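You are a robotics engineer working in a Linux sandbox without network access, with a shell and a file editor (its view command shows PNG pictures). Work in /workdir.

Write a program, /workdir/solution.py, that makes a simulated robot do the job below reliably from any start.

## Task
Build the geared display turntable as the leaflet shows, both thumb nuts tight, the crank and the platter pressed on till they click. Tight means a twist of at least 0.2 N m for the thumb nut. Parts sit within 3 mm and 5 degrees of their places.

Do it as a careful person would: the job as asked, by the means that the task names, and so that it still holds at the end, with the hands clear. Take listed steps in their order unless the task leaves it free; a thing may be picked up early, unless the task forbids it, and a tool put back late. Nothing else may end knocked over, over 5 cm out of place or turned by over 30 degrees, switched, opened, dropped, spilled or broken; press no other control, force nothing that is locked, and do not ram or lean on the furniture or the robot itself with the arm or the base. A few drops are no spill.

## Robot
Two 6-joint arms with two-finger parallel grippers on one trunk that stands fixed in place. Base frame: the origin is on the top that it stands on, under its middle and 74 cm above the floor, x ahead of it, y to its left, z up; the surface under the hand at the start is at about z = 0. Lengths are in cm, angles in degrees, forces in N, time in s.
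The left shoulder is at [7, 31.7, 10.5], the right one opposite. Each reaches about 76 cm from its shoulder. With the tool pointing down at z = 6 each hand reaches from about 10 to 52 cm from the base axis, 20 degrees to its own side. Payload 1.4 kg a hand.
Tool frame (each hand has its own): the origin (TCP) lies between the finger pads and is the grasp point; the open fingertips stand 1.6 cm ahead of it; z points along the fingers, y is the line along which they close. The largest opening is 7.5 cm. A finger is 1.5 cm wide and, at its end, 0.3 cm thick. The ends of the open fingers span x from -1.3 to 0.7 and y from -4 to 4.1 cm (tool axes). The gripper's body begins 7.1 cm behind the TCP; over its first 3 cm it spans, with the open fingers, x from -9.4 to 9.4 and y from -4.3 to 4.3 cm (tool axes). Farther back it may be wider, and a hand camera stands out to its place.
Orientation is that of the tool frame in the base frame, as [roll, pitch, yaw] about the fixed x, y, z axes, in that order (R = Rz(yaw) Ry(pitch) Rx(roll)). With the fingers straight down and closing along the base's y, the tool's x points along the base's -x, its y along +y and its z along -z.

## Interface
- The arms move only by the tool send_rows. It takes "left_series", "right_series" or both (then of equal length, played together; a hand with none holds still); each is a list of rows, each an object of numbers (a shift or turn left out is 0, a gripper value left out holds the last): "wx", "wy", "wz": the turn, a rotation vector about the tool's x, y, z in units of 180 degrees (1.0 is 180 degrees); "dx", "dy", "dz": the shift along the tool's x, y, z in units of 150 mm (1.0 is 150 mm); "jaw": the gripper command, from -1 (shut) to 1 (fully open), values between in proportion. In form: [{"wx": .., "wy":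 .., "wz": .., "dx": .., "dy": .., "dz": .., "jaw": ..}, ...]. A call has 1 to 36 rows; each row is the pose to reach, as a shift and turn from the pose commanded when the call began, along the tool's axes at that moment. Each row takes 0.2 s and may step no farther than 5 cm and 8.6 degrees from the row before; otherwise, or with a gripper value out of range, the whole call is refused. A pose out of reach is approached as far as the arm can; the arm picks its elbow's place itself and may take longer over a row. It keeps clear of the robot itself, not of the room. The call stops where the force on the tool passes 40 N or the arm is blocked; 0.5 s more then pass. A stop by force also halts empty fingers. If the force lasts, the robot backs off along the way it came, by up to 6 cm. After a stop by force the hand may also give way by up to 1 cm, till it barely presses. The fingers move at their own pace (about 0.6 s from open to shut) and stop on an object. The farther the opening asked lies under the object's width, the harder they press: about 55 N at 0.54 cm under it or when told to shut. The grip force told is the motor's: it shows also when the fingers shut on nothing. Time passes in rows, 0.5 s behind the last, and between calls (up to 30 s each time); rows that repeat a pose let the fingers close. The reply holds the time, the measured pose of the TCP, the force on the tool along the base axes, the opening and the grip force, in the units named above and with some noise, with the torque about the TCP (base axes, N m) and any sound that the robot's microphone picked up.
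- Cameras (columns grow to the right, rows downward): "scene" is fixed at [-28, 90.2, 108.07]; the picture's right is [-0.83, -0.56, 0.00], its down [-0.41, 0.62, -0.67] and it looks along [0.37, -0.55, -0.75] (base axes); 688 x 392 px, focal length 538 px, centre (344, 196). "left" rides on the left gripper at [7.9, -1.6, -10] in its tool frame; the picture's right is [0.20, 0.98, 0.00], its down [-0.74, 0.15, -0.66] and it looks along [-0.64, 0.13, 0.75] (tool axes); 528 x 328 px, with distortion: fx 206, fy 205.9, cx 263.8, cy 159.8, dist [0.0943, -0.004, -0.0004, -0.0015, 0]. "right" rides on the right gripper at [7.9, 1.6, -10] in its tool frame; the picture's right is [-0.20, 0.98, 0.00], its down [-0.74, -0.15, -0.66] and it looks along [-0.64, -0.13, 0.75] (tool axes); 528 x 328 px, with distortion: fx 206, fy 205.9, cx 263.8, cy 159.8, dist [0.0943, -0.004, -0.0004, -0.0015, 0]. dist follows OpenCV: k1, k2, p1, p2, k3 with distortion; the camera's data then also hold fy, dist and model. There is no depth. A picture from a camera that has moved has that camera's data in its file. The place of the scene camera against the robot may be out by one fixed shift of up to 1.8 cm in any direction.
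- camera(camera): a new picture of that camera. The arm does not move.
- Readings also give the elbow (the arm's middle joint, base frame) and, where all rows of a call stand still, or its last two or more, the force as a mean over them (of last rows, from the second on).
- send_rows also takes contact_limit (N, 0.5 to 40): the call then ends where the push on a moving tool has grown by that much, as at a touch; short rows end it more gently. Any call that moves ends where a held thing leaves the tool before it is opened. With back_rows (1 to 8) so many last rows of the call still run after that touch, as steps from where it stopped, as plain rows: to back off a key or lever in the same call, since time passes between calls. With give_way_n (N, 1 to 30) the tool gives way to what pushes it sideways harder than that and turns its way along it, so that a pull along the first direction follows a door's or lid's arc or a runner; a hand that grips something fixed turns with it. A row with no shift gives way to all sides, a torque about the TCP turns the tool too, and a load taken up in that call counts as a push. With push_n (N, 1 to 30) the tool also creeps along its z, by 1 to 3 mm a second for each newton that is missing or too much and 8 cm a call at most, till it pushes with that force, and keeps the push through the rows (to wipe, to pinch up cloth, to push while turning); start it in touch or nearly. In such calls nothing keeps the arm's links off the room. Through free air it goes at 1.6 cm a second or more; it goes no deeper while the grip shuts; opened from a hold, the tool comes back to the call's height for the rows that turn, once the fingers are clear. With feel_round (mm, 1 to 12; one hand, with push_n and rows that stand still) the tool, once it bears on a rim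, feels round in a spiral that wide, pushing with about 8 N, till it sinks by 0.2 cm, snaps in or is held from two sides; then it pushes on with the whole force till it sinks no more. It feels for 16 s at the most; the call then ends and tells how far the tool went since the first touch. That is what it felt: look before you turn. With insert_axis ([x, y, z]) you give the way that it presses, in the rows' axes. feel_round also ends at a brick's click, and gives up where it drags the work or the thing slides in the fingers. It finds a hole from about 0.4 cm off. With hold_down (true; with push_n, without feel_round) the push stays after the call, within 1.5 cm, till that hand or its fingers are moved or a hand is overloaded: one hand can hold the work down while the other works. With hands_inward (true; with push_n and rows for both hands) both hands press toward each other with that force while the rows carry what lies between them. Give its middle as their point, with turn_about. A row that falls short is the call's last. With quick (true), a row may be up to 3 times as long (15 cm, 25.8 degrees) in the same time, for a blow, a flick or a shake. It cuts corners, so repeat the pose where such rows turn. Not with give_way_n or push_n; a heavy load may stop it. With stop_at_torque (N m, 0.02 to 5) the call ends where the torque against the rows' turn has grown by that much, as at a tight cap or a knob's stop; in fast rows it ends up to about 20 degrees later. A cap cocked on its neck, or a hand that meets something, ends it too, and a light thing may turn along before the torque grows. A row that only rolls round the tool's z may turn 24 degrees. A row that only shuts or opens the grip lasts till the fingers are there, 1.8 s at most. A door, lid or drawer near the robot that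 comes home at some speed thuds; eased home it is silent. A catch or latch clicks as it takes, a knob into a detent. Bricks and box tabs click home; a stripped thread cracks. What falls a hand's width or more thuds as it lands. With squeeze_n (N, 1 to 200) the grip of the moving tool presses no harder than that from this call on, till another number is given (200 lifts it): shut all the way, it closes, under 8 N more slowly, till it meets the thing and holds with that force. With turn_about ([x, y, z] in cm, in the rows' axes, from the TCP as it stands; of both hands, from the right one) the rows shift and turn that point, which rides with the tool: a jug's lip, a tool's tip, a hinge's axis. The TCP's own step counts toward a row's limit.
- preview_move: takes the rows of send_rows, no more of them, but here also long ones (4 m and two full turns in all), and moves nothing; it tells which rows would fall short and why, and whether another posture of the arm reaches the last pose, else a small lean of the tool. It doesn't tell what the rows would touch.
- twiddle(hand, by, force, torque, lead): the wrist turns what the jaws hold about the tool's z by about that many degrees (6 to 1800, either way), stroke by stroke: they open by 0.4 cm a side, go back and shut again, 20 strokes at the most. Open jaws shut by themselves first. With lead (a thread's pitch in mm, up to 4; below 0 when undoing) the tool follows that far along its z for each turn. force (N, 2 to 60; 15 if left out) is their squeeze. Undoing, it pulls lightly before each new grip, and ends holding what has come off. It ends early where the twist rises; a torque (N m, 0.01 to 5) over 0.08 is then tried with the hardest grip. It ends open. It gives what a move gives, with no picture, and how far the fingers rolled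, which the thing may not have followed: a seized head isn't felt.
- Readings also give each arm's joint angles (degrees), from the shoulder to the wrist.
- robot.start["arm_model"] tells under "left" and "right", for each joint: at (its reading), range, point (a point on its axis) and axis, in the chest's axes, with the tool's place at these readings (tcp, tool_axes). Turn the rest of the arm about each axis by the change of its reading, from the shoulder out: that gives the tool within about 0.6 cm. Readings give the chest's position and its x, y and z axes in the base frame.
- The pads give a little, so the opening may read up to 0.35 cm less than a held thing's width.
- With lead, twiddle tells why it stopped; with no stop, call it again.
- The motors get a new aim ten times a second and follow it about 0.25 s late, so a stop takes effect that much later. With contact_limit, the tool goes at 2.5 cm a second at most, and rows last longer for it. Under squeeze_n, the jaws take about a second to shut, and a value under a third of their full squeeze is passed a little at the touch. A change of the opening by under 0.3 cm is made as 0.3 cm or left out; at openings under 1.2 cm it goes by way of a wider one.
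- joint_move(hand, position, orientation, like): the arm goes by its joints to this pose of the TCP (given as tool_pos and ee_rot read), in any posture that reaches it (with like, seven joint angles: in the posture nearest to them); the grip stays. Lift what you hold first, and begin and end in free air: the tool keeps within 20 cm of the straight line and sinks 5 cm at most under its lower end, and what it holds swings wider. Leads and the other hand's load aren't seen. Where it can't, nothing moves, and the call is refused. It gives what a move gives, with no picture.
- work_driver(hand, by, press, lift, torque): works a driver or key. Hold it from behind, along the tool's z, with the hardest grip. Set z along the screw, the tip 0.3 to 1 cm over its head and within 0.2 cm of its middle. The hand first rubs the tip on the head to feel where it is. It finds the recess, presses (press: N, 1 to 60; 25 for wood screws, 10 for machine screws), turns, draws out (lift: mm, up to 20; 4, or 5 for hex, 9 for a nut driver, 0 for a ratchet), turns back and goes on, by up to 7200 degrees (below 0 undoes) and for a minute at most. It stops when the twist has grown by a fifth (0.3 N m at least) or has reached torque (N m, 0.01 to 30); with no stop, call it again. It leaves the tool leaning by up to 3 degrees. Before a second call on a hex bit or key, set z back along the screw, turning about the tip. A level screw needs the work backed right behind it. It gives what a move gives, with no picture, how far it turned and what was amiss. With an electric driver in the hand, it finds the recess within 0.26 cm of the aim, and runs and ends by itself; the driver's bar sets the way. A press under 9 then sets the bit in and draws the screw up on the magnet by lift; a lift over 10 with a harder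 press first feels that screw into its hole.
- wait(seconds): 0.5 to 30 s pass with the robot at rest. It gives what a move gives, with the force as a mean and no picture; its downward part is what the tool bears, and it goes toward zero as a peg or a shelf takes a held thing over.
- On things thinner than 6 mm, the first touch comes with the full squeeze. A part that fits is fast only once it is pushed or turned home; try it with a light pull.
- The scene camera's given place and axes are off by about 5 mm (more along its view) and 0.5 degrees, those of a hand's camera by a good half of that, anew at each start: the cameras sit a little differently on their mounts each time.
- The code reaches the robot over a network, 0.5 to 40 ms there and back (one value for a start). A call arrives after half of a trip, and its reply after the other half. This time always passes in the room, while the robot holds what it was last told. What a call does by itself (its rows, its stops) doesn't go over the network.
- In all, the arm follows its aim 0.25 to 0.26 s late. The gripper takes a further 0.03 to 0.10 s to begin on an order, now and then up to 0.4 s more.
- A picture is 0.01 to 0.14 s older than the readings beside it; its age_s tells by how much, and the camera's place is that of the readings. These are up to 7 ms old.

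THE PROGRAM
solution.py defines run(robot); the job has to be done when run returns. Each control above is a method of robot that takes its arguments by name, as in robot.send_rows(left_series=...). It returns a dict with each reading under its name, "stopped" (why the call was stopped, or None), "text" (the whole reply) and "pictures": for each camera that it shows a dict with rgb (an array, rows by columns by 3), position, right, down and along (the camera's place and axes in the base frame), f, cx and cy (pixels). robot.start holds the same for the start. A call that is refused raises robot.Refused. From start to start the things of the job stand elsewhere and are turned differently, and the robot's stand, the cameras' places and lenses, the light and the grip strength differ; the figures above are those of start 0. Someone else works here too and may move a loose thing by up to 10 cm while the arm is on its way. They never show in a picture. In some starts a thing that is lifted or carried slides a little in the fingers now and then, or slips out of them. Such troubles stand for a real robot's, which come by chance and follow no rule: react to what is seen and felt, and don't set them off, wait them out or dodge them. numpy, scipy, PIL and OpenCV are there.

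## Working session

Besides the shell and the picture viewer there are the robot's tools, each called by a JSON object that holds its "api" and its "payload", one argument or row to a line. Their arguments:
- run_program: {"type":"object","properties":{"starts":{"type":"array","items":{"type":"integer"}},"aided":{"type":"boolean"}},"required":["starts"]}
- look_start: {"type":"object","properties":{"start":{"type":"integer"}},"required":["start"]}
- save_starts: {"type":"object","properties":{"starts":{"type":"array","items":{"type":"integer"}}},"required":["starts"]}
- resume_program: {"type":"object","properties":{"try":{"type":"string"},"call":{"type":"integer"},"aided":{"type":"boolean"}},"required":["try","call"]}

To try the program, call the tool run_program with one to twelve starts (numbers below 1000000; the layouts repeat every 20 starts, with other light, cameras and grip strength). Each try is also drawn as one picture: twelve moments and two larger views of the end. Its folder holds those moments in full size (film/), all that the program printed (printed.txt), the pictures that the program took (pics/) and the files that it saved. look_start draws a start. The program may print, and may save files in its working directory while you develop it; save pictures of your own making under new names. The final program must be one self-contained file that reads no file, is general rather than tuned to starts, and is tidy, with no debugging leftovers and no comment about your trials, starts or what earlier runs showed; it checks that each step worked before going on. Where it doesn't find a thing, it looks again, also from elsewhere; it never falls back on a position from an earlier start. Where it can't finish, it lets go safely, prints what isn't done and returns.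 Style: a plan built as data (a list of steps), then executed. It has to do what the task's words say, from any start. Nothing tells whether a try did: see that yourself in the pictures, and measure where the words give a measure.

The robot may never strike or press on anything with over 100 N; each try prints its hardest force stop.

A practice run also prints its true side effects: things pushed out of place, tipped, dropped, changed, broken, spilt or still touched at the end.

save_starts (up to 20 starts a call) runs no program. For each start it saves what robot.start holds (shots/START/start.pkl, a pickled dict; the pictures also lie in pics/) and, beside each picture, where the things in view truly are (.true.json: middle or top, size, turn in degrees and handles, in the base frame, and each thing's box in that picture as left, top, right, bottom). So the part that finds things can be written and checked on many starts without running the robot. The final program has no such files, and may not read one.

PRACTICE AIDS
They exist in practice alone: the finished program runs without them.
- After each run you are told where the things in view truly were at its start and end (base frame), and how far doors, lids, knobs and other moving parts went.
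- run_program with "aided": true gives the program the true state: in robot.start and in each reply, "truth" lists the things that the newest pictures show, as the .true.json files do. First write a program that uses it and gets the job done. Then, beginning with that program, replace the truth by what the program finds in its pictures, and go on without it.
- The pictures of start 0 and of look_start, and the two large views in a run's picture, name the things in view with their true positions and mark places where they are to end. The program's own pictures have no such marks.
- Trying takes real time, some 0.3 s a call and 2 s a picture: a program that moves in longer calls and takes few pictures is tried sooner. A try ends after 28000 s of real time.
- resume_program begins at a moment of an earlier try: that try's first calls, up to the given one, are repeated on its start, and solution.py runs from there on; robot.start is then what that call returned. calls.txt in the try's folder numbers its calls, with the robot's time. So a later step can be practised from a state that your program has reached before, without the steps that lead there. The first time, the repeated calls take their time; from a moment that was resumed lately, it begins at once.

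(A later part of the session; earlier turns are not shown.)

```bash
cd /workdir; cat src/h_seeing.py
```

```text
# ---------------------------------------------------------------- finding things

CELL = 0.5
GROUND = np.stack(np.meshgrid(np.arange(0, 52, CELL), np.arange(-56, 62, CELL), [0.8], indexing='ij'), -1)[:, :, 0]
WOOD = COLOUR[PAINT['wood']]


def from_above(view):
    """The table's colours on the ground grid, and how much each cell's is worth."""
    points = GROUND.reshape(-1, 3)
    seen = view.shows(points).reshape(GROUND.shape[:2])
    seen = cv2.erode(seen.astype(np.uint8), np.ones((5, 5)), borderValue=1)
    return sample(view.rgb, view.project(GROUND)), seen * np.clip((55 - norm(GROUND - view.eye)) / 25, 0, 1) ** 2


def white_balance(views):
    """Gains that give the table, which fills most of the pictures, its usual hue."""
    colours = np.vstack([rgb[(worth > 0.3) & (GROUND[..., 0] < 42)] for rgb, worth in map(from_above, views)])
    colours = colours[(colours.max(1) < 245) & (colours.max(1) > 70)]
    warmth = colours[:, 0] / colours[:, 2].clip(1)
    wood = colours[warmth > np.percentile(warmth, 40)]
    gains = np.median(WOOD / wood.clip(1) * (wood.sum(1) / WOOD.sum())[:, None], 0)
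    return gains / gains.mean()


def ground_map(views):
    """Per cell: how unlike wood it is, how dark, how red and how blue; and how well it was seen."""
    total, weight = 0, 0
    for rgb, worth in map(from_above, views):
        if not worth.any():
            continue
        hue, light = tint(rgb), rgb.sum(-1)
        warmth = hue[..., 0] - hue[..., 2]
        burnt = np.clip((rgb.max(-1) - 235) / 20, 0, 1)
        unlike = np.clip((np.maximum(72 - 45 * burnt - warmth, warmth - 170)) / 40, 0, 1)
        woody = (worth * (1 - unlike) + 1e-4).astype(np.float32)
        usual = cv2.GaussianBlur(light * woody, (0, 0), 12) / cv2.GaussianBlur(woody, (0, 0), 12)
        marks = [unlike, np.clip((0.8 - light / usual) / 0.25, 0, 1) * unlike,
                 np.clip((hue[..., 0] - hue[..., 1] - 90) / 90, 0, 1), np.clip((-warmth - 70) / 90, 0, 1)]
        total, weight = total + np.stack(marks, -1) * worth[..., None], weight + worth
    return (total / (weight[..., None] + 1e-6)).astype(np.float32), np.clip(weight * 4, 0, 1).astype(np.float32)


def ground_places(marks, seen, fixture, allowed, count=2):
    """The likeliest (x, y, yaw) of a fixture on the ground map."""
    offsets = np.stack(np.meshgrid(*[np.arange(-17, 17.1, CELL)] * 2, [0], indexing='ij'), -1)[:, :, 0]
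    is_base, found = fixture.name == 'base', []

    def mean(image, mask):
        return cv2.filter2D(image * seen, -1, (mask / mask.sum()).astype(np.float32), borderType=cv2.BORDER_CONSTANT)

    for yaw in np.arange(0, 360 if is_base else 180, 4):
        own = (offsets @ yawed(yaw))[..., :2]
        out = (abs(own) - fixture.size).max(-1)
        inside, rim, outside = out < -0.4, (out < -0.4) & (out > -2.5), (out > 0.4) & (out < 2)
        if is_base:
            score = mean(marks[..., 1] - 0.3, rim) + mean(0.6 - marks[..., 1], outside) + mean(marks[..., 0] - 0.5, inside)
            for x, k in ((RED_X, 2), (BLUE_X, 3)):
                score += np.clip(mean(marks[..., k] - marks[..., 5 - k], norm(own - (x, 0)) < 1.7), -0.1, 0.1)
        else:
            light = marks[..., 0] - marks[..., 1] * (1 - marks[..., 2] - marks[..., 3])
            score = mean(light - 0.5, rim) + mean(0.5 - light, outside) + mean(light - 0.5, inside)
        score[~allowed] = -9
        k = np.unravel_index(score.argmax(), score.shape)
        found.append((score[k], np.r_[GROUND[k][:2], yaw]))
    places = []
    for score, place in sorted(found, key=lambda f: -f[0]):
        if all(norm(place[:2] - p[:2]) > 4 or abs(wrapped(place[2] - p[2], 360 if is_base else 180)) > 25 for _, p in places):
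            places.append((score, place))
    return places[:count]


def likeness(colour, rgb):
    """0 to 1: how much each pixel looks like a paint."""
    hue, light = tint(rgb), rgb.sum(-1)
    red, warmth = hue[..., 0] - hue[..., 1], hue[..., 0] - hue[..., 2]
    usual = np.median(light)
    measure = {'red': (red - 100) / 90, 'blue': (-warmth - 70) / 90,
               'yellow': np.minimum(hue[..., 1] - hue[..., 2] - 85, 170 - red) / 60,
               'black': np.minimum((0.5 - light / usual) / 0.15, (90 - abs(warmth)) / 40),
               'white': (light / usual - 0.6) * np.clip((130 - abs(warmth)) / 70, 0, 1)}
    return np.clip(measure[colour], 0, 1)


def spots(spot, views, around, floor, count=6):
    """Places within 24 cm of around where the pictures agree on a disc of that colour and size, the best first."""
    steps = np.arange(-24, 24.1, 0.25)
    grid = np.stack(np.meshgrid(around[0] + steps, around[1] + steps, [floor + spot.height], indexing='ij'), -1)[:, :, 0]
    radius = np.hypot(*np.meshgrid(*[np.arange(-20, 21) * 0.25] * 2))
    inside = (radius < spot.radius - 0.1) & (radius > spot.radius - 1.3)
    outside = (radius > spot.radius + 0.15) & (radius < spot.radius + 0.8)
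    kernel = (inside / inside.sum() - outside / outside.sum()).astype(np.float32)
    total, weight = 0, 0.15
    for view in views:
        coarse = view.shows(grid[::4, ::4].reshape(-1, 3)).reshape(grid[::4, ::4].shape[:2])
        seen = cv2.resize(cv2.erode(coarse.astype(np.float32), np.ones((2, 2))), grid.shape[1::-1])
        like = sample(likeness(spot.colour, view.rgb).astype(np.float32), view.project(grid))
        worth = seen * np.minimum(1, 25 / norm(grid - view.eye)) ** 2
        total, weight = total + like * worth, weight + worth
    score = cv2.filter2D((total / weight).astype(np.float32), -1, kernel)
    peaks = np.argwhere((score == cv2.dilate(score, np.ones((7, 7)))) & (score > 0.04))
    return [grid[i, j, :2] for i, j in sorted(peaks, key=lambda k: -score[tuple(k)])[:count]]


def turned_to_match(part, T, views, around):
    """T turned about its z so that the part's teeth, or its handle, lie as the pictures show them."""
    kind = part.kind
    if kind is CRANK:
        turns = [T @ pose(rotation=yawed(a)) for a in range(0, 360, 10)]
        handle = kind.body.solids[-1]
        levels = [(*handle.at, z) for z in np.linspace(handle.z0 + 0.2, handle.z1 - 0.1, 4)]
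        return min(turns, key=lambda U: sum((sample(v.rgb, v.project(apply(U, levels))).max(-1)).sum() for v in views))
    angles, yaws = np.arange(0, 360, 1.5) * DEG, np.arange(-90, 90, 0.25) * DEG
    agreement = -1e-3 * abs(yaws)
    for toothed in kind.wheels:
        radius, teeth, wave = np.mean(toothed.radii), 2 * np.pi / toothed.pitch, 0
        ring = apply(T, np.c_[radius * np.cos(angles), radius * np.sin(angles), np.full(len(angles), toothed.z1 + 0.02)])
        for view in views:
            seen = view.shows(ring, around + [kind.plain.at(T)])
            if seen.sum() > 20:
                vivid = np.ptp(sample(view.rgb, view.project(ring[seen])), axis=-1)
                wave = wave + (vivid - vivid.mean()) @ np.exp(1j * teeth * (angles[seen] - toothed.first))
        agreement = agreement + np.cos(teeth * yaws - np.angle(wave)) * (wave != 0)
    return T @ pose(rotation=yawed(yaws[agreement.argmax()] / DEG))


class Eyes(Table):
    """Finds the base, the trays and the parts with the hands' cameras."""

    NOISE = np.diag(np.r_[[0.025] * 3, [0.07 * DEG] * 3] ** 2)

    def with_hands(self, view, hand):
        other, to_camera = self.other(hand), inverse(hand.mount)
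        view.riding = hand_bodies(to_camera, hand.width) + \
            [part.body(to_camera @ part.local) for part in self.parts if part.carrier is hand]
        view.passing = hand_bodies(other.T, other.width) + [part.body() for part in self.parts if part.carrier is other]
        return view

    def snap(self, hand):
        view = self.with_hands(hand.picture(), hand)
        view.anchor = None
        return view

    def marks(self, fixture):
        """What places a camera against a fixture: its own edges and those of the parts fitted to it."""
        return fixture.bodies() + [part.body() for part in self.parts if part.fitted and part.carrier is fixture]

    def look(self, hand, fixture):
        """A picture whose camera is placed by the fixture in it; view.anchor is None if that failed."""
        view = self.snap(hand)
        for search in (False, True):
            view.T, H = hand.camera(fixture)
            spread = H @ self.belief.P @ H.T + self.NOISE
            if search:
                wide = spread_of((0.8, 0.8, 0.3), (0.7, 0.7, 4), lever=view.eye - fixture.T[:3, 3])
                spread = spread + wide @ wide.T
            if self.anchor(view, fixture, np.linalg.cholesky(spread), enough=0.72 + search):
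                break
        return view

    def anchor(self, view, fixture, root, enough=2.0):
        """Fits the camera to a fixture and tells the belief."""
        start = view.T
        fit = Fitter([view], self.standing(), root, marks=self.marks(fixture)).run(3, enough)
        if fit.share < 0.5 or fit.found < 22:
            view.T = start
            return False
        relative = inverse(fixture.T) @ fit.T
        noise = np.linalg.inv(fit.certainty * (1 if fixture is self.base else 0.15) + np.diag(np.r_[[1 / 20] * 3, [1.0] * 3] ** 2)) + self.NOISE

        def observe():
            camera, H = view.hand.camera(fixture)
            return gap(fixture.T @ relative, camera), H

        miss, H = observe()
        if miss @ np.linalg.solve(H @ self.belief.P @ H.T + noise, miss) > 40:
            fixture.may_have_moved(1.0, 5.0)
            self.belief.loosen(view.hand.play, np.full(6, 0.2))
        self.belief.update(observe, noise)
        H = observe()[1]
        view.anchor, view.relative, view.doubt = fixture, relative, H @ self.belief.P @ H.T + self.NOISE
        view.T = fixture.T @ relative
        return True

    def fit_mount(self, hand, views):
        """Finds where the camera truly sits from the fingers in its pictures."""
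        own = [copy.copy(view) for view in views]
        for view in own:
            view.T, view.riding, view.passing = hand.told_mount, [], []
        fingers = Body('fingers', [s.moved((0, side * views[0].width / 2, 0)) for side in (-1, 1) for s in FINGERS[side].solids])
        fit = Fitter(own, [PALM], spread_of(0.3, 0.25, lever=-hand.told_mount[:3, 3]), body=fingers).run(3)
        if fit.share > 0.5:
            self.belief.reset(hand.mounting, gap(inverse(fit.T) @ hand.told_mount, hand.told_mount),
                              np.diag(np.r_[[0.04] * 3, [0.15 * DEG] * 3] ** 2))

    def sweep(self, hand):
        """Pictures of the hand's half of the table."""
        side, views = np.sign(hand.shoulder[1]), []
        for x, y, heading in ((27, 31, 0), (25, 33, 70), (27, 39, -70), (25, 25, -80), (24, 14, -30), (24, 9, -85)):
            self.go(hand, pose((x, side * y, 16), attitude(side * heading, 5)), opening=FULL_OPENING)
            views.append(self.snap(hand))
        self.park(hand)
        return views

    def viewpoint(self, hand, target, heading, pitch, distance, pixel=(0, -0.27)):
        """The tool's pose that puts target at a place in the picture (in focal lengths from its centre)."""
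        R = attitude(heading, pitch)
        eye = np.asarray(target) - distance * R @ hand.mount[:3, :3] @ unit((*pixel, 1))
        return pose(eye - R @ hand.mount[:3, 3], R)

    def visit(self, hand, target, swings=(0, 50, -50)):
        """Takes the camera to see target from several sides; yields at each."""
        for swing in swings:
            for distance, pitch, less in itertools.product((29, 26, 23), (8, 20, 32), (1, 0.5)):
                T = self.viewpoint(hand, target, bearing(target - hand.shoulder) + swing * less, pitch, distance)
                q = hand.joints_for(T)
                if q is not None and hand.chain.room(q) > 3 and T[2, 3] > 11 and \
                        min(self.surroundings(hand)(q, FULL_OPENING)) > 2.5:
                    self.go(hand, T, opening=FULL_OPENING)
                    yield
                    break

    def settle_on(self, view, fixture, places):
        """Takes the first of some rough places for a fixture that bears a close fit."""
        start, fits = view.T, []
        for place in places:
            view.T, T = start, pose((*place[:2], 0), yawed(place[2]))
            marks = [shape.at(T) for shape in fixture.shapes]
            fit = Fitter([view], marks, spread_of((0.7, 0.7, 1.2), 2.5, lever=view.eye - T[:3, 3]), marks=marks).run(3)
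            fits.append((fit.found * fit.share, fit, place))
        _, fit, place = max(fits, key=lambda f: f[0])
        view.T = start
        if fit.share < 0.58 or fit.found < 40:
            return False
        self.belief.reset(fixture.state, place, np.diag([25.0, 25.0, 100.0]))
        view.T, fixture.known = fit.T, True
        return self.anchor(view, fixture, spread_of(0.5, 1.5), enough=0)

    def free_ground(self, fixture, side=0):
        allowed = (GROUND[..., 0] > 8) & (GROUND[..., 0] < 42) & (GROUND[..., 1] * side >= 0)
        for other in self.fixtures:
            if other.known and other is not fixture:
                allowed &= ~other.covers(GROUND, 2)
        return allowed

    def find_fixture(self, hand, fixture, views):
        """Picks a fixture out of overview pictures and studies it from several sides."""
        side = 0 if fixture is self.base else hand.shoulder[1]
        allowed, fixture.known = self.free_ground(fixture, side), False
        overview = ground_map(views)
        for _ in range(3):
            rough = ground_places(*overview, fixture, allowed)[0][1]
            studied, near = [], allowed & (norm(GROUND[..., :2] - rough[:2]) < 7)
            allowed = allowed & ~near
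            for _ in self.visit(hand, np.r_[rough[:2], 1]):
                if fixture.known:
                    view = self.look(hand, fixture)
                else:
                    view = self.snap(hand)
                    places = [p for _, p in ground_places(*ground_map([view]), fixture, near)]
                    if fixture is not self.trays['right']:
                        places += [p + (0, 0, 180) for p in places]
                    self.settle_on(view, fixture, places)
                studied.append(view)
            if fixture.known:
                return [view for view in studied if view.anchor]
        raise Trouble('the %s was not found' % fixture.name)

    def fit_part(self, part, views, T, root, thorough=True, slip=None):
        """Fits a part to pictures; thorough also searches around T and for the way it is turned."""
        around = self.standing(but=part)
        if thorough and (part.kind.wheels or part.kind is CRANK):
            rough = Fitter(views, around, root, body=part.kind.plain.at(T, part.name), slip=slip).run(2).T
            T = turned_to_match(part, rough, views, around)
            root = np.linalg.cholesky(root @ root.T + np.diag([0, 0, 0, 0, 0, (3 * DEG) ** 2]))
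            return Fitter(views, around, root, body=part.body(T), slip=slip).run(0)
        return Fitter(views, around, root, body=part.body(T), slip=slip).run(3, 2.0 if thorough else 0.6)

    def floor_at(self, point):
        if any(tray.covers(point, -0.2) for tray in self.trays.values()):
            return TRAY_FLOOR
        return PLATE_TOP if self.base.covers(point, -0.2) else 0.0

    def find_part(self, part, views):
        """Looks for a standing part in these pictures; tells whether it was found."""
        kind, tray = part.kind, self.trays[part.kind.side]
        if kind is BRIDGE:
            guesses = [tray.T @ pose(rotation=yawed(a)) @ pose(BRIDGE_REST, yawed(b)) for a in (0, 180) for b in (0, 180)]
            root = spread_of((0.25, 0.2, 0.1), (0.5, 0.3, 0.7), tray.T[:3, :3])
        else:
            taken = [other.T[:2, 3] for other in self.parts if other is not part and isinstance(other.carrier, Fixture)]
            places = [p for p in spots(kind.spot, views, tray.T[:3, 3], TRAY_FLOOR, 8)
                      if all(norm(p - q) > 1.3 for q in taken) and p[0] < self.leaflet() + 6 and not self.base.covers(p, -3)]
            guesses = [pose((*p, self.floor_at(p))) for p in places[:4]]
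            root = spread_of((0.35, 0.35, 0.12), (3, 3, 0.5))
        best, most = None, 0
        for T in guesses:
            fits = [self.fit_part(part, [view], T, root) for view in views]
            worth = sum(max(0, fit.share - 0.5) * min(fit.found, 45) for fit in fits)
            if worth > most:
                best, most = max(fits, key=lambda fit: (fit.share - 0.4) * min(fit.found, 45)), worth
            if most > 14 and kind is not BRIDGE:
                break
        if most < 4:
            return False
        part.put(best.T, tray)
        return True

    def survey(self):
        """Finds the base, the trays and the parts."""
        for hand in self.hands.values():
            self.park(hand)
        sweeps = {side: self.sweep(hand) for side, hand in self.hands.items()}
        for side, hand in self.hands.items():
            hand.gains = white_balance(sweeps[side])
            for view in sweeps[side]:
                view.balance(hand.gains)
            self.fit_mount(hand, sweeps[side][::2])
        for side, hand in self.hands.items():
            if self.base.known:
                for _ in self.visit(hand, self.base.T[:3, 3] + UP):
                    self.look(hand, self.base)
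            else:
                self.find_fixture(hand, self.base, sweeps['left'] + sweeps['right'])
            studied = self.find_fixture(hand, self.trays[side], sweeps[side])
            self.park(hand)
            for view in studied:
                view.T = view.anchor.T @ view.relative
            for part in self.parts:
                if part.kind.side == side and part.kind is not AXLE:
                    self.find_part(part, studied)
        if any(part.kind is BRIDGE and part.local[1, 3] > 0 for part in self.parts):
            self.belief.x[self.trays['right'].state][2] += 180
            for part in self.parts:
                if part.carrier is self.trays['right']:
                    part.local = pose(rotation=yawed(180)) @ part.local
        for part, place in zip([p for p in self.parts if p.kind is AXLE], RACK_PLACES):
            part.carrier, part.local = self.trays['left'], pose(place)
```

```bash
cd /workdir; cat src/d_arm.py src/g_motion.py
```

```text
# ---------------------------------------------------------------- arms

JOINTS = [0, 1, 3, 4, 5, 6]
DOWN = np.diag([-1.0, 1.0, -1.0])
STIFFNESS = np.array([80, 80, 80, 10, 10, 10.0])       # N m per radian
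FRICTION = np.array([0.45, 1.05, 1.0, 0.8, 0.8, 0.85])  # degrees by which a moving joint trails
SCATTER = np.array([0.07, 0.18, 0.2, 0.12, 0.07, 0.12])  # degrees by which a joint's landing varies
SHOULDER = 1
FULL_OPENING = 7.5


class Trouble(Exception):
    """A step did not go as it should."""


class Chain:
    """Kinematics of one arm, in joint readings (degrees)."""

    def __init__(self, model, chest):
        self.zero = np.array(model['at'])[JOINTS]
        self.range = np.array(model['range'])[JOINTS]
        self.points = apply(chest, np.array(model['point'])[JOINTS])
        self.axes = unit(np.array(model['axis'])[JOINTS]) @ chest[:3, :3].T
        self.home = chest @ pose(model['tcp'], true_rotation(np.array(model['tool_axes']).T))

    def links(self, q):
        """Tool pose, and each joint's point and axis."""
        R, t, points, axes = np.eye(3), np.zeros(3), np.zeros((6, 3)), np.zeros((6, 3))
        for k, angle in enumerate((q - self.zero) * DEG):
            points[k], axes[k] = R @ self.points[k] + t, R @ self.axes[k]
            R = R @ turn(self.axes[k] * angle)
            t = points[k] - R @ self.points[k]
        return pose(t, R) @ self.home, points, axes

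    def tool(self, q):
        return self.links(q)[0]

    def jacobian(self, q, point=(0, 0, 0)):
        """Tool pose, and the twist of a point of the tool per degree of each joint."""
        T, points, axes = self.links(q)
        return T, np.c_[np.cross(axes, apply(T, point) - points), axes].T * DEG

    def solve(self, T, q):
        q = np.array(q, float)
        for _ in range(30):
            here, J = self.jacobian(q)
            miss = gap(T, here)
            if abs(miss).max() < 2e-5:
                return q
            step = np.linalg.lstsq(J, miss, rcond=1e-6)[0]
            q += step * min(1, 25 / abs(step).max())
        return None

    def room(self, q):
        """Degrees left to the nearest joint limit."""
        return min((q - self.range[:, 0]).min(), (self.range[:, 1] - q).min())


class Arm:
    """Drives one arm by its joint readings, leading each joint by the angle that friction costs."""

    def __init__(self, link, side):
        start = link.reading
        self.link, self.side = link, side
        self.chain = Chain(start['arm_model'][side], pose(start['chest position'], np.array(start['chest axes']).T))
        self.shoulder = self.chain.points[0]
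        self.q = self.chain.zero
        self.read()
        self.command = self.chain.tool(self.q)
        self.aim, self.astray = self.q.copy(), False
        self.trail = np.array([-FRICTION, FRICTION])
        link.arms.append(self)

    def __getitem__(self, name):
        return self.link.reading[self.side + '_' + name]

    def read(self):
        told = pose(self['tool_pos'], Rotation.from_euler('xyz', self['ee_rot'], degrees=True).as_matrix())
        angles = np.array(self['joint angles'])[JOINTS]
        T, J = self.chain.jacobian(angles)
        weight = np.r_[[1 / 0.015] * 3, [1 / (0.05 * DEG)] * 3][:, None]
        self.q = angles + np.linalg.lstsq(np.vstack([J * weight, np.eye(6) / 0.05]),
                                          np.r_[gap(told, T) * weight[:, 0], np.zeros(6)], rcond=None)[0]
        self.width = self['grip_width']

    def pin_aim(self):
        """Gives an absolute aim where the arm is, since rows count from an aim that a stop leaves unknown."""
        T = self.chain.tool(self.q)
        angles = Rotation.from_matrix(T[:3, :3]).as_euler('xyz', degrees=True)
        aim = self.q.copy()
        try:
            reply = self.link.call('joint_move', hand=self.side, position=T[:3, 3].tolist(), orientation=angles.tolist())
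        except self.link.robot.Refused:
            return
        self.command, self.aim, self.astray = T, aim, bool(reply['stopped'])

    def halted(self, aim=None):
        self.aim = self.q.copy() if aim is None else aim
        self.command, self.astray = self.chain.tool(self.aim), True

    def send(self, aims, opening=None, **options):
        """Plays joint aims as rows; returns why the robot stopped, or None."""
        path, last = [], self.aim
        for q in aims:
            q = np.clip(q, self.chain.range[:, 0] + 0.3, self.chain.range[:, 1] - 0.3)
            step = gap(self.chain.tool(q), self.chain.tool(last))
            n = int(max(norm(step[:3]) / 4.5, norm(step[3:]) / DEG / 7.8)) + 1
            path += [last + (q - last) * k / n for k in range(1, n + 1)]
            last = q
        for first in range(0, len(path), 36):
            chunk, rows = path[first:first + 36], []
            for q in chunk:
                step = inverse(self.command) @ self.chain.tool(q)
                numbers = np.r_[step[:3, 3] / 15, turn_vector(step[:3, :3]) / np.pi]
                rows.append(dict(zip(('dx', 'dy', 'dz', 'wx', 'wy', 'wz'), numbers.tolist())))
                if opening is not None:
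                    rows[-1]['jaw'] = float(np.clip(2 * opening / FULL_OPENING - 1, -1, 1))
            reply = self.link.call('send_rows', **{self.side + '_series': rows}, **options)
            short = re.search(r'out of reach.*?row (\d+)', reply['text'])
            if reply['stopped'] or short:
                self.halted(None if reply['stopped'] else ([self.aim] + chunk)[min(int(short[1]) - 1, len(chunk))])
                return reply['stopped'] or 'out of reach'
            self.command, self.aim = self.chain.tool(chunk[-1]), chunk[-1]
        return None

    def must(self, stopped):
        if stopped:
            raise Trouble('the %s hand was stopped: %s' % (self.side, stopped))

    def slack(self):
        """The aim at which no joint is pulled either way."""
        return self.q + self.trail.mean(0)

    def follow(self, path, rest=2, learn=True, extra=0.0, **options):
        """Moves the joints along a path of readings; extra is added to the aims, as for a push."""
        start, last, aims = self.q.copy(), self.q.copy(), []
        pull = np.zeros(6)
        for q in path:
            pull = np.clip(pull + (q - last) / 0.04, -1, 1)
            aims.append(q + self.trail.mean(0) + pull * np.diff(self.trail, axis=0)[0] / 2)
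            last = q
        aims = list(np.array(aims) + extra)
        stopped = self.send(aims + aims[-1:] * rest, **options)
        if learn and not stopped and not self.astray:
            for j in np.flatnonzero((abs(pull) > 0.99) & (abs(self.q - start) > 0.5)):
                way = int(pull[j] > 0)
                known = pull[j] * (0.65 * self.trail[way, j] + 0.35 * (self.aim[j] - self.q[j]))
                self.trail[way, j] = pull[j] * np.clip(known, 0.2 * FRICTION[j], 2.0 * FRICTION[j])
        return stopped

    def correction(self, goal, point, tolerance):
        """The joint steps that best bring a point of the tool to where it is at the joint goal, and the miss.

        What a swing of the shoulder would mend counts as height. Each joint that moves lands a little off,
        so only those move that are worth it.
        """
        J = self.chain.jacobian(self.q, point)[1]
        J[:2] -= np.outer(J[:2, SHOULDER] / J[2, SHOULDER], J[2])
        J /= tolerance[:, None]
        miss = J @ (goal - self.q)
        best, least = np.zeros(6), np.inf
        for count in range(1, 7):
            for chosen in map(list, itertools.combinations(range(6), count)):
                part = J[:, chosen]
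                step = np.linalg.solve(part.T @ part + 0.3 * np.eye(count), part.T @ miss)
                cost = ((miss - part @ step) ** 2).sum() + ((part * SCATTER[chosen]) ** 2).sum() + 0.3 * step @ step
                if cost < least and abs(step).min() > 0.04:
                    best, least = np.zeros(6), cost
                    best[chosen] = step
        return best, norm(miss)

    def settle(self, goal, point=(0, 0, 0), across=0.04, height=0.15, spin=3.0, tries=12):
        """Nudges the joints until a point of the tool is that near to its goal; a joint that sticks is led farther."""
        tolerance, boost = np.array([across, across, height, 1.0 * DEG, 1.0 * DEG, spin * DEG]), np.zeros(6)
        for attempt in range(tries):
            step, miss = self.correction(goal, point, tolerance)
            if miss < 1.1 + 0.7 * attempt / tries or not step.any():
                break
            before = self.q
            boost *= boost * step >= 0
            self.must(self.follow([self.q + step], rest=1, learn=False, extra=boost * (step != 0)))
            gained = (self.q - before) * np.sign(step)
            boost = np.where(gained < 0.5 * abs(step), boost + 0.13 * np.sign(step), boost * (step == 0))

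    def bear_down(self, point, depth, force, done=lambda: False):
        """Lowers a point of the tool by the shoulder alone, which keeps it on a known arc.

        Tells whether it sank by depth before the push reached force.
        """
        def height():
            return apply(self.chain.tool(self.q), point)[2]

        goal, rest, wanted = height() - depth, self.slack(), self.q[SHOULDER]
        per_newton = self.push_aim(-UP, point)
        lever = -self.chain.jacobian(self.q, point)[1][2, SHOULDER]
        while height() > goal and not done():
            push = (wanted - self.q[SHOULDER]) / per_newton[SHOULDER]
            if push > force:
                return False
            wanted = max(wanted, self.q[SHOULDER]) + np.clip(height() - goal + 0.1, 0.2, 0.35) / lever
            aim = rest + per_newton * max(0.0, push - 1)
            aim[SHOULDER] = wanted + self.trail[1, SHOULDER]
            self.must(self.send([(self.aim + aim) / 2, aim]))
        return True

    def push_aim(self, force, point=(0, 0, 0), torque=(0, 0, 0), q=None):
        """How far the aims must lie beyond the joints for a force (N) at a point of the tool, and a torque (N m)."""
        J = self.chain.jacobian(self.q if q is None else q, point)[1] / DEG
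        return J.T @ np.r_[np.asarray(force) / 100, torque] / STIFFNESS / DEG


class Link:
    """The robot with its latest readings, and the number of clicks that it has heard."""

    clicks = 0

    def __init__(self, robot):
        self.robot, self.reading, self.arms = robot, dict(robot.start), []

    def call(self, name, **arguments):
        reply = getattr(self.robot, name)(**arguments)
        self.clicks += bool(re.search('snap|click', str(reply.get('heard'))))
        if 'clock' in reply:
            self.reading.update(reply)
            for arm in self.arms:
                arm.read()
        return reply


# ---------------------------------------------------------------- moving about

SAFE_HEIGHT = 13.5


def attitude(heading, pitch=0.0):
    """Fingers down, the camera looking toward heading; pitch swings the fingers that way too."""
    return yawed(heading) @ turn((0, -pitch * DEG, 0)) @ DOWN


def raised(T, height=SAFE_HEIGHT):
    return shifted(T, UP * max(0.0, height - T[2, 3]))


class Table:
    """The two hands and all that is known to stand around them."""

    def __init__(self, robot):
        self.link, self.belief = Link(robot), Belief()
        self.hands = {side: Hand(self.link, side, self.belief) for side in ('left', 'right')}
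        self.base = Fixture(self.belief, BASE)
        self.trays = {'left': Fixture(self.belief, GEAR_TRAY), 'right': Fixture(self.belief, PLATTER_TRAY)}
        self.fixtures = [*self.trays.values(), self.base]
        self.parts = []

    def other(self, hand):
        return self.hands['left' if hand.side == 'right' else 'right']

    def standing(self, but=None):
        """The bodies of everything on the table."""
        return [body for fixture in self.fixtures if fixture.known for body in fixture.bodies()] + \
            [part.body() for part in self.parts if isinstance(part.carrier, Fixture) and part is not but]

    def leaflet(self):
        """The leaflet leans back somewhere behind the trays; this is the nearest that it can be."""
        edges = [apply(f.T, f.shapes[0].solids[0].corners())[:, 0].max() for f in self.fixtures if f.known]
        return max(edges + [39.0]) + 1.5

    def surroundings(self, hand, but=None):
        """A function that tells how far the fingers, and the rest of the arm, stay clear at given joints."""
        things, wall = self.standing(but) + [MAST], self.leaflet()

        def clearance(q, width):
            balls = hand.balls(q, width)
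            near = np.vstack([balls.fingers, balls.hand, balls.forearm])
            room = near[:, 2].copy()
            for body in things:
                if (norm(near[:, :3] - apply(body.T, body.middle)) - near[:, 3]).min() < body.reach + 2:
                    room = np.minimum(room, body.distance(near[:, :3]))
            room = np.minimum(room, (wall + 0.45 * near[:, 2] - near[:, 0]) * 0.91) - near[:, 3]
            count = len(balls.fingers)
            return room[:count].min(), min(room[count:].min(), apart(balls.hand, balls.upper_arm))

        return clearance

    def line(self, hand, T, step=2.0, start=None):
        """Joint readings along the straight way of the tool to T."""
        q = hand.q if start is None else start
        origin = hand.tool(q)
        way = gap(T, origin)
        count = int(max(norm(way[:3]) / step, norm(way[3:]) / DEG / 6)) + 1
        path = []
        for k in range(1, count + 1):
            q = hand.joints_for(nudged(origin, way * k / count), q)
            if q is None or hand.chain.room(q) < -1:
                raise Trouble('the %s hand cannot reach there' % hand.side)
            path.append(q)
        return path

    def swing(self, hand, start, goal, step=3.0):
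        """Joint readings from start to goal that never dip below the straight way's height."""
        heights = hand.tool(start)[2, 3], hand.tool(goal)[2, 3]
        length = max(norm(hand.tool(start)[:3, 3] - hand.tool(goal)[:3, 3]) / step, abs(goal - start).max() / 6.5)
        path = []
        for share in np.linspace(0, 1, int(length * 1.3) + 3)[1:]:
            share -= 0.3 * np.sin(2 * np.pi * share) / (2 * np.pi)
            q = start + (goal - start) * share
            T, height = hand.tool(q), np.interp(share, (0, 1), heights)
            higher = hand.joints_for(raised(T, height), q) if T[2, 3] < height - 0.3 else q
            path.append(q if higher is None else higher)
        return path

    def above(self, hand, T, near=None):
        """Joint readings at a safe height over T, or None; the fingers swing outward if the arm is short."""
        axis = unit(np.cross(T[:3, 3] - hand.shoulder, UP))
        for swing, need in ((0, 4), (7, 4), (14, 4), (21, 2), (0, 0), (10, 0)):
            q = hand.joints_for(nudged(raised(T), np.r_[0, 0, 0, axis * swing * DEG]), near)
            if q is not None and hand.room(q) > need:
                return q
        return None

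    def lift_off(self, hand):
        """Joint readings that take the hand up to a safe height."""
        if hand.T[2, 3] > SAFE_HEIGHT - 0.5:
            return [hand.q]
        high = self.above(hand, hand.T, hand.q)
        if high is None:
            raise Trouble('the %s hand cannot rise from there' % hand.side)
        return self.line(hand, hand.tool(high))

    def route(self, hand, T):
        """Up, across and down again to T."""
        up, goal = self.lift_off(hand), self.above(hand, T)
        if goal is None:
            raise Trouble('the %s hand cannot reach there' % hand.side)
        return up + self.swing(hand, up[-1], goal) + self.line(hand, T, start=goal)

    @staticmethod
    def move(hand, path, **options):
        hand.must(hand.follow(path, **options))

    def rise(self, hand, height, **options):
        self.move(hand, self.line(hand, shifted(hand.T, UP * height), min(0.7, height / 2)), **options)

    def withdraw(self):
        """A hand that was posted close to the other one goes back the way it came."""
        for hand in self.hands.values():
            way, hand.way_back = hand.way_back, []
            if way:
                self.move(hand, way)

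    def ready(self, hand):
        self.withdraw()
        if hand.astray:
            self.move(hand, self.lift_off(hand))
            hand.pin_aim()

    def go(self, hand, T, **options):
        """Takes the hand to T; the other one makes way first if it has to."""
        self.ready(hand)
        way, other = self.route(hand, T), self.other(hand)
        shell = other.shell(other.q)
        if min(hand.keeps_off(q, shell) for q in way) < 1:
            self.park(other)
        self.move(hand, way, **options)

    def park(self, hand):
        self.ready(hand)
        side = np.sign(hand.shoulder[1])
        T = pose((25, 43 * side, SAFE_HEIGHT), attitude(33 * side, 12))
        if norm(gap(T, hand.T)) > 3:
            self.move(hand, self.route(hand, T))
```

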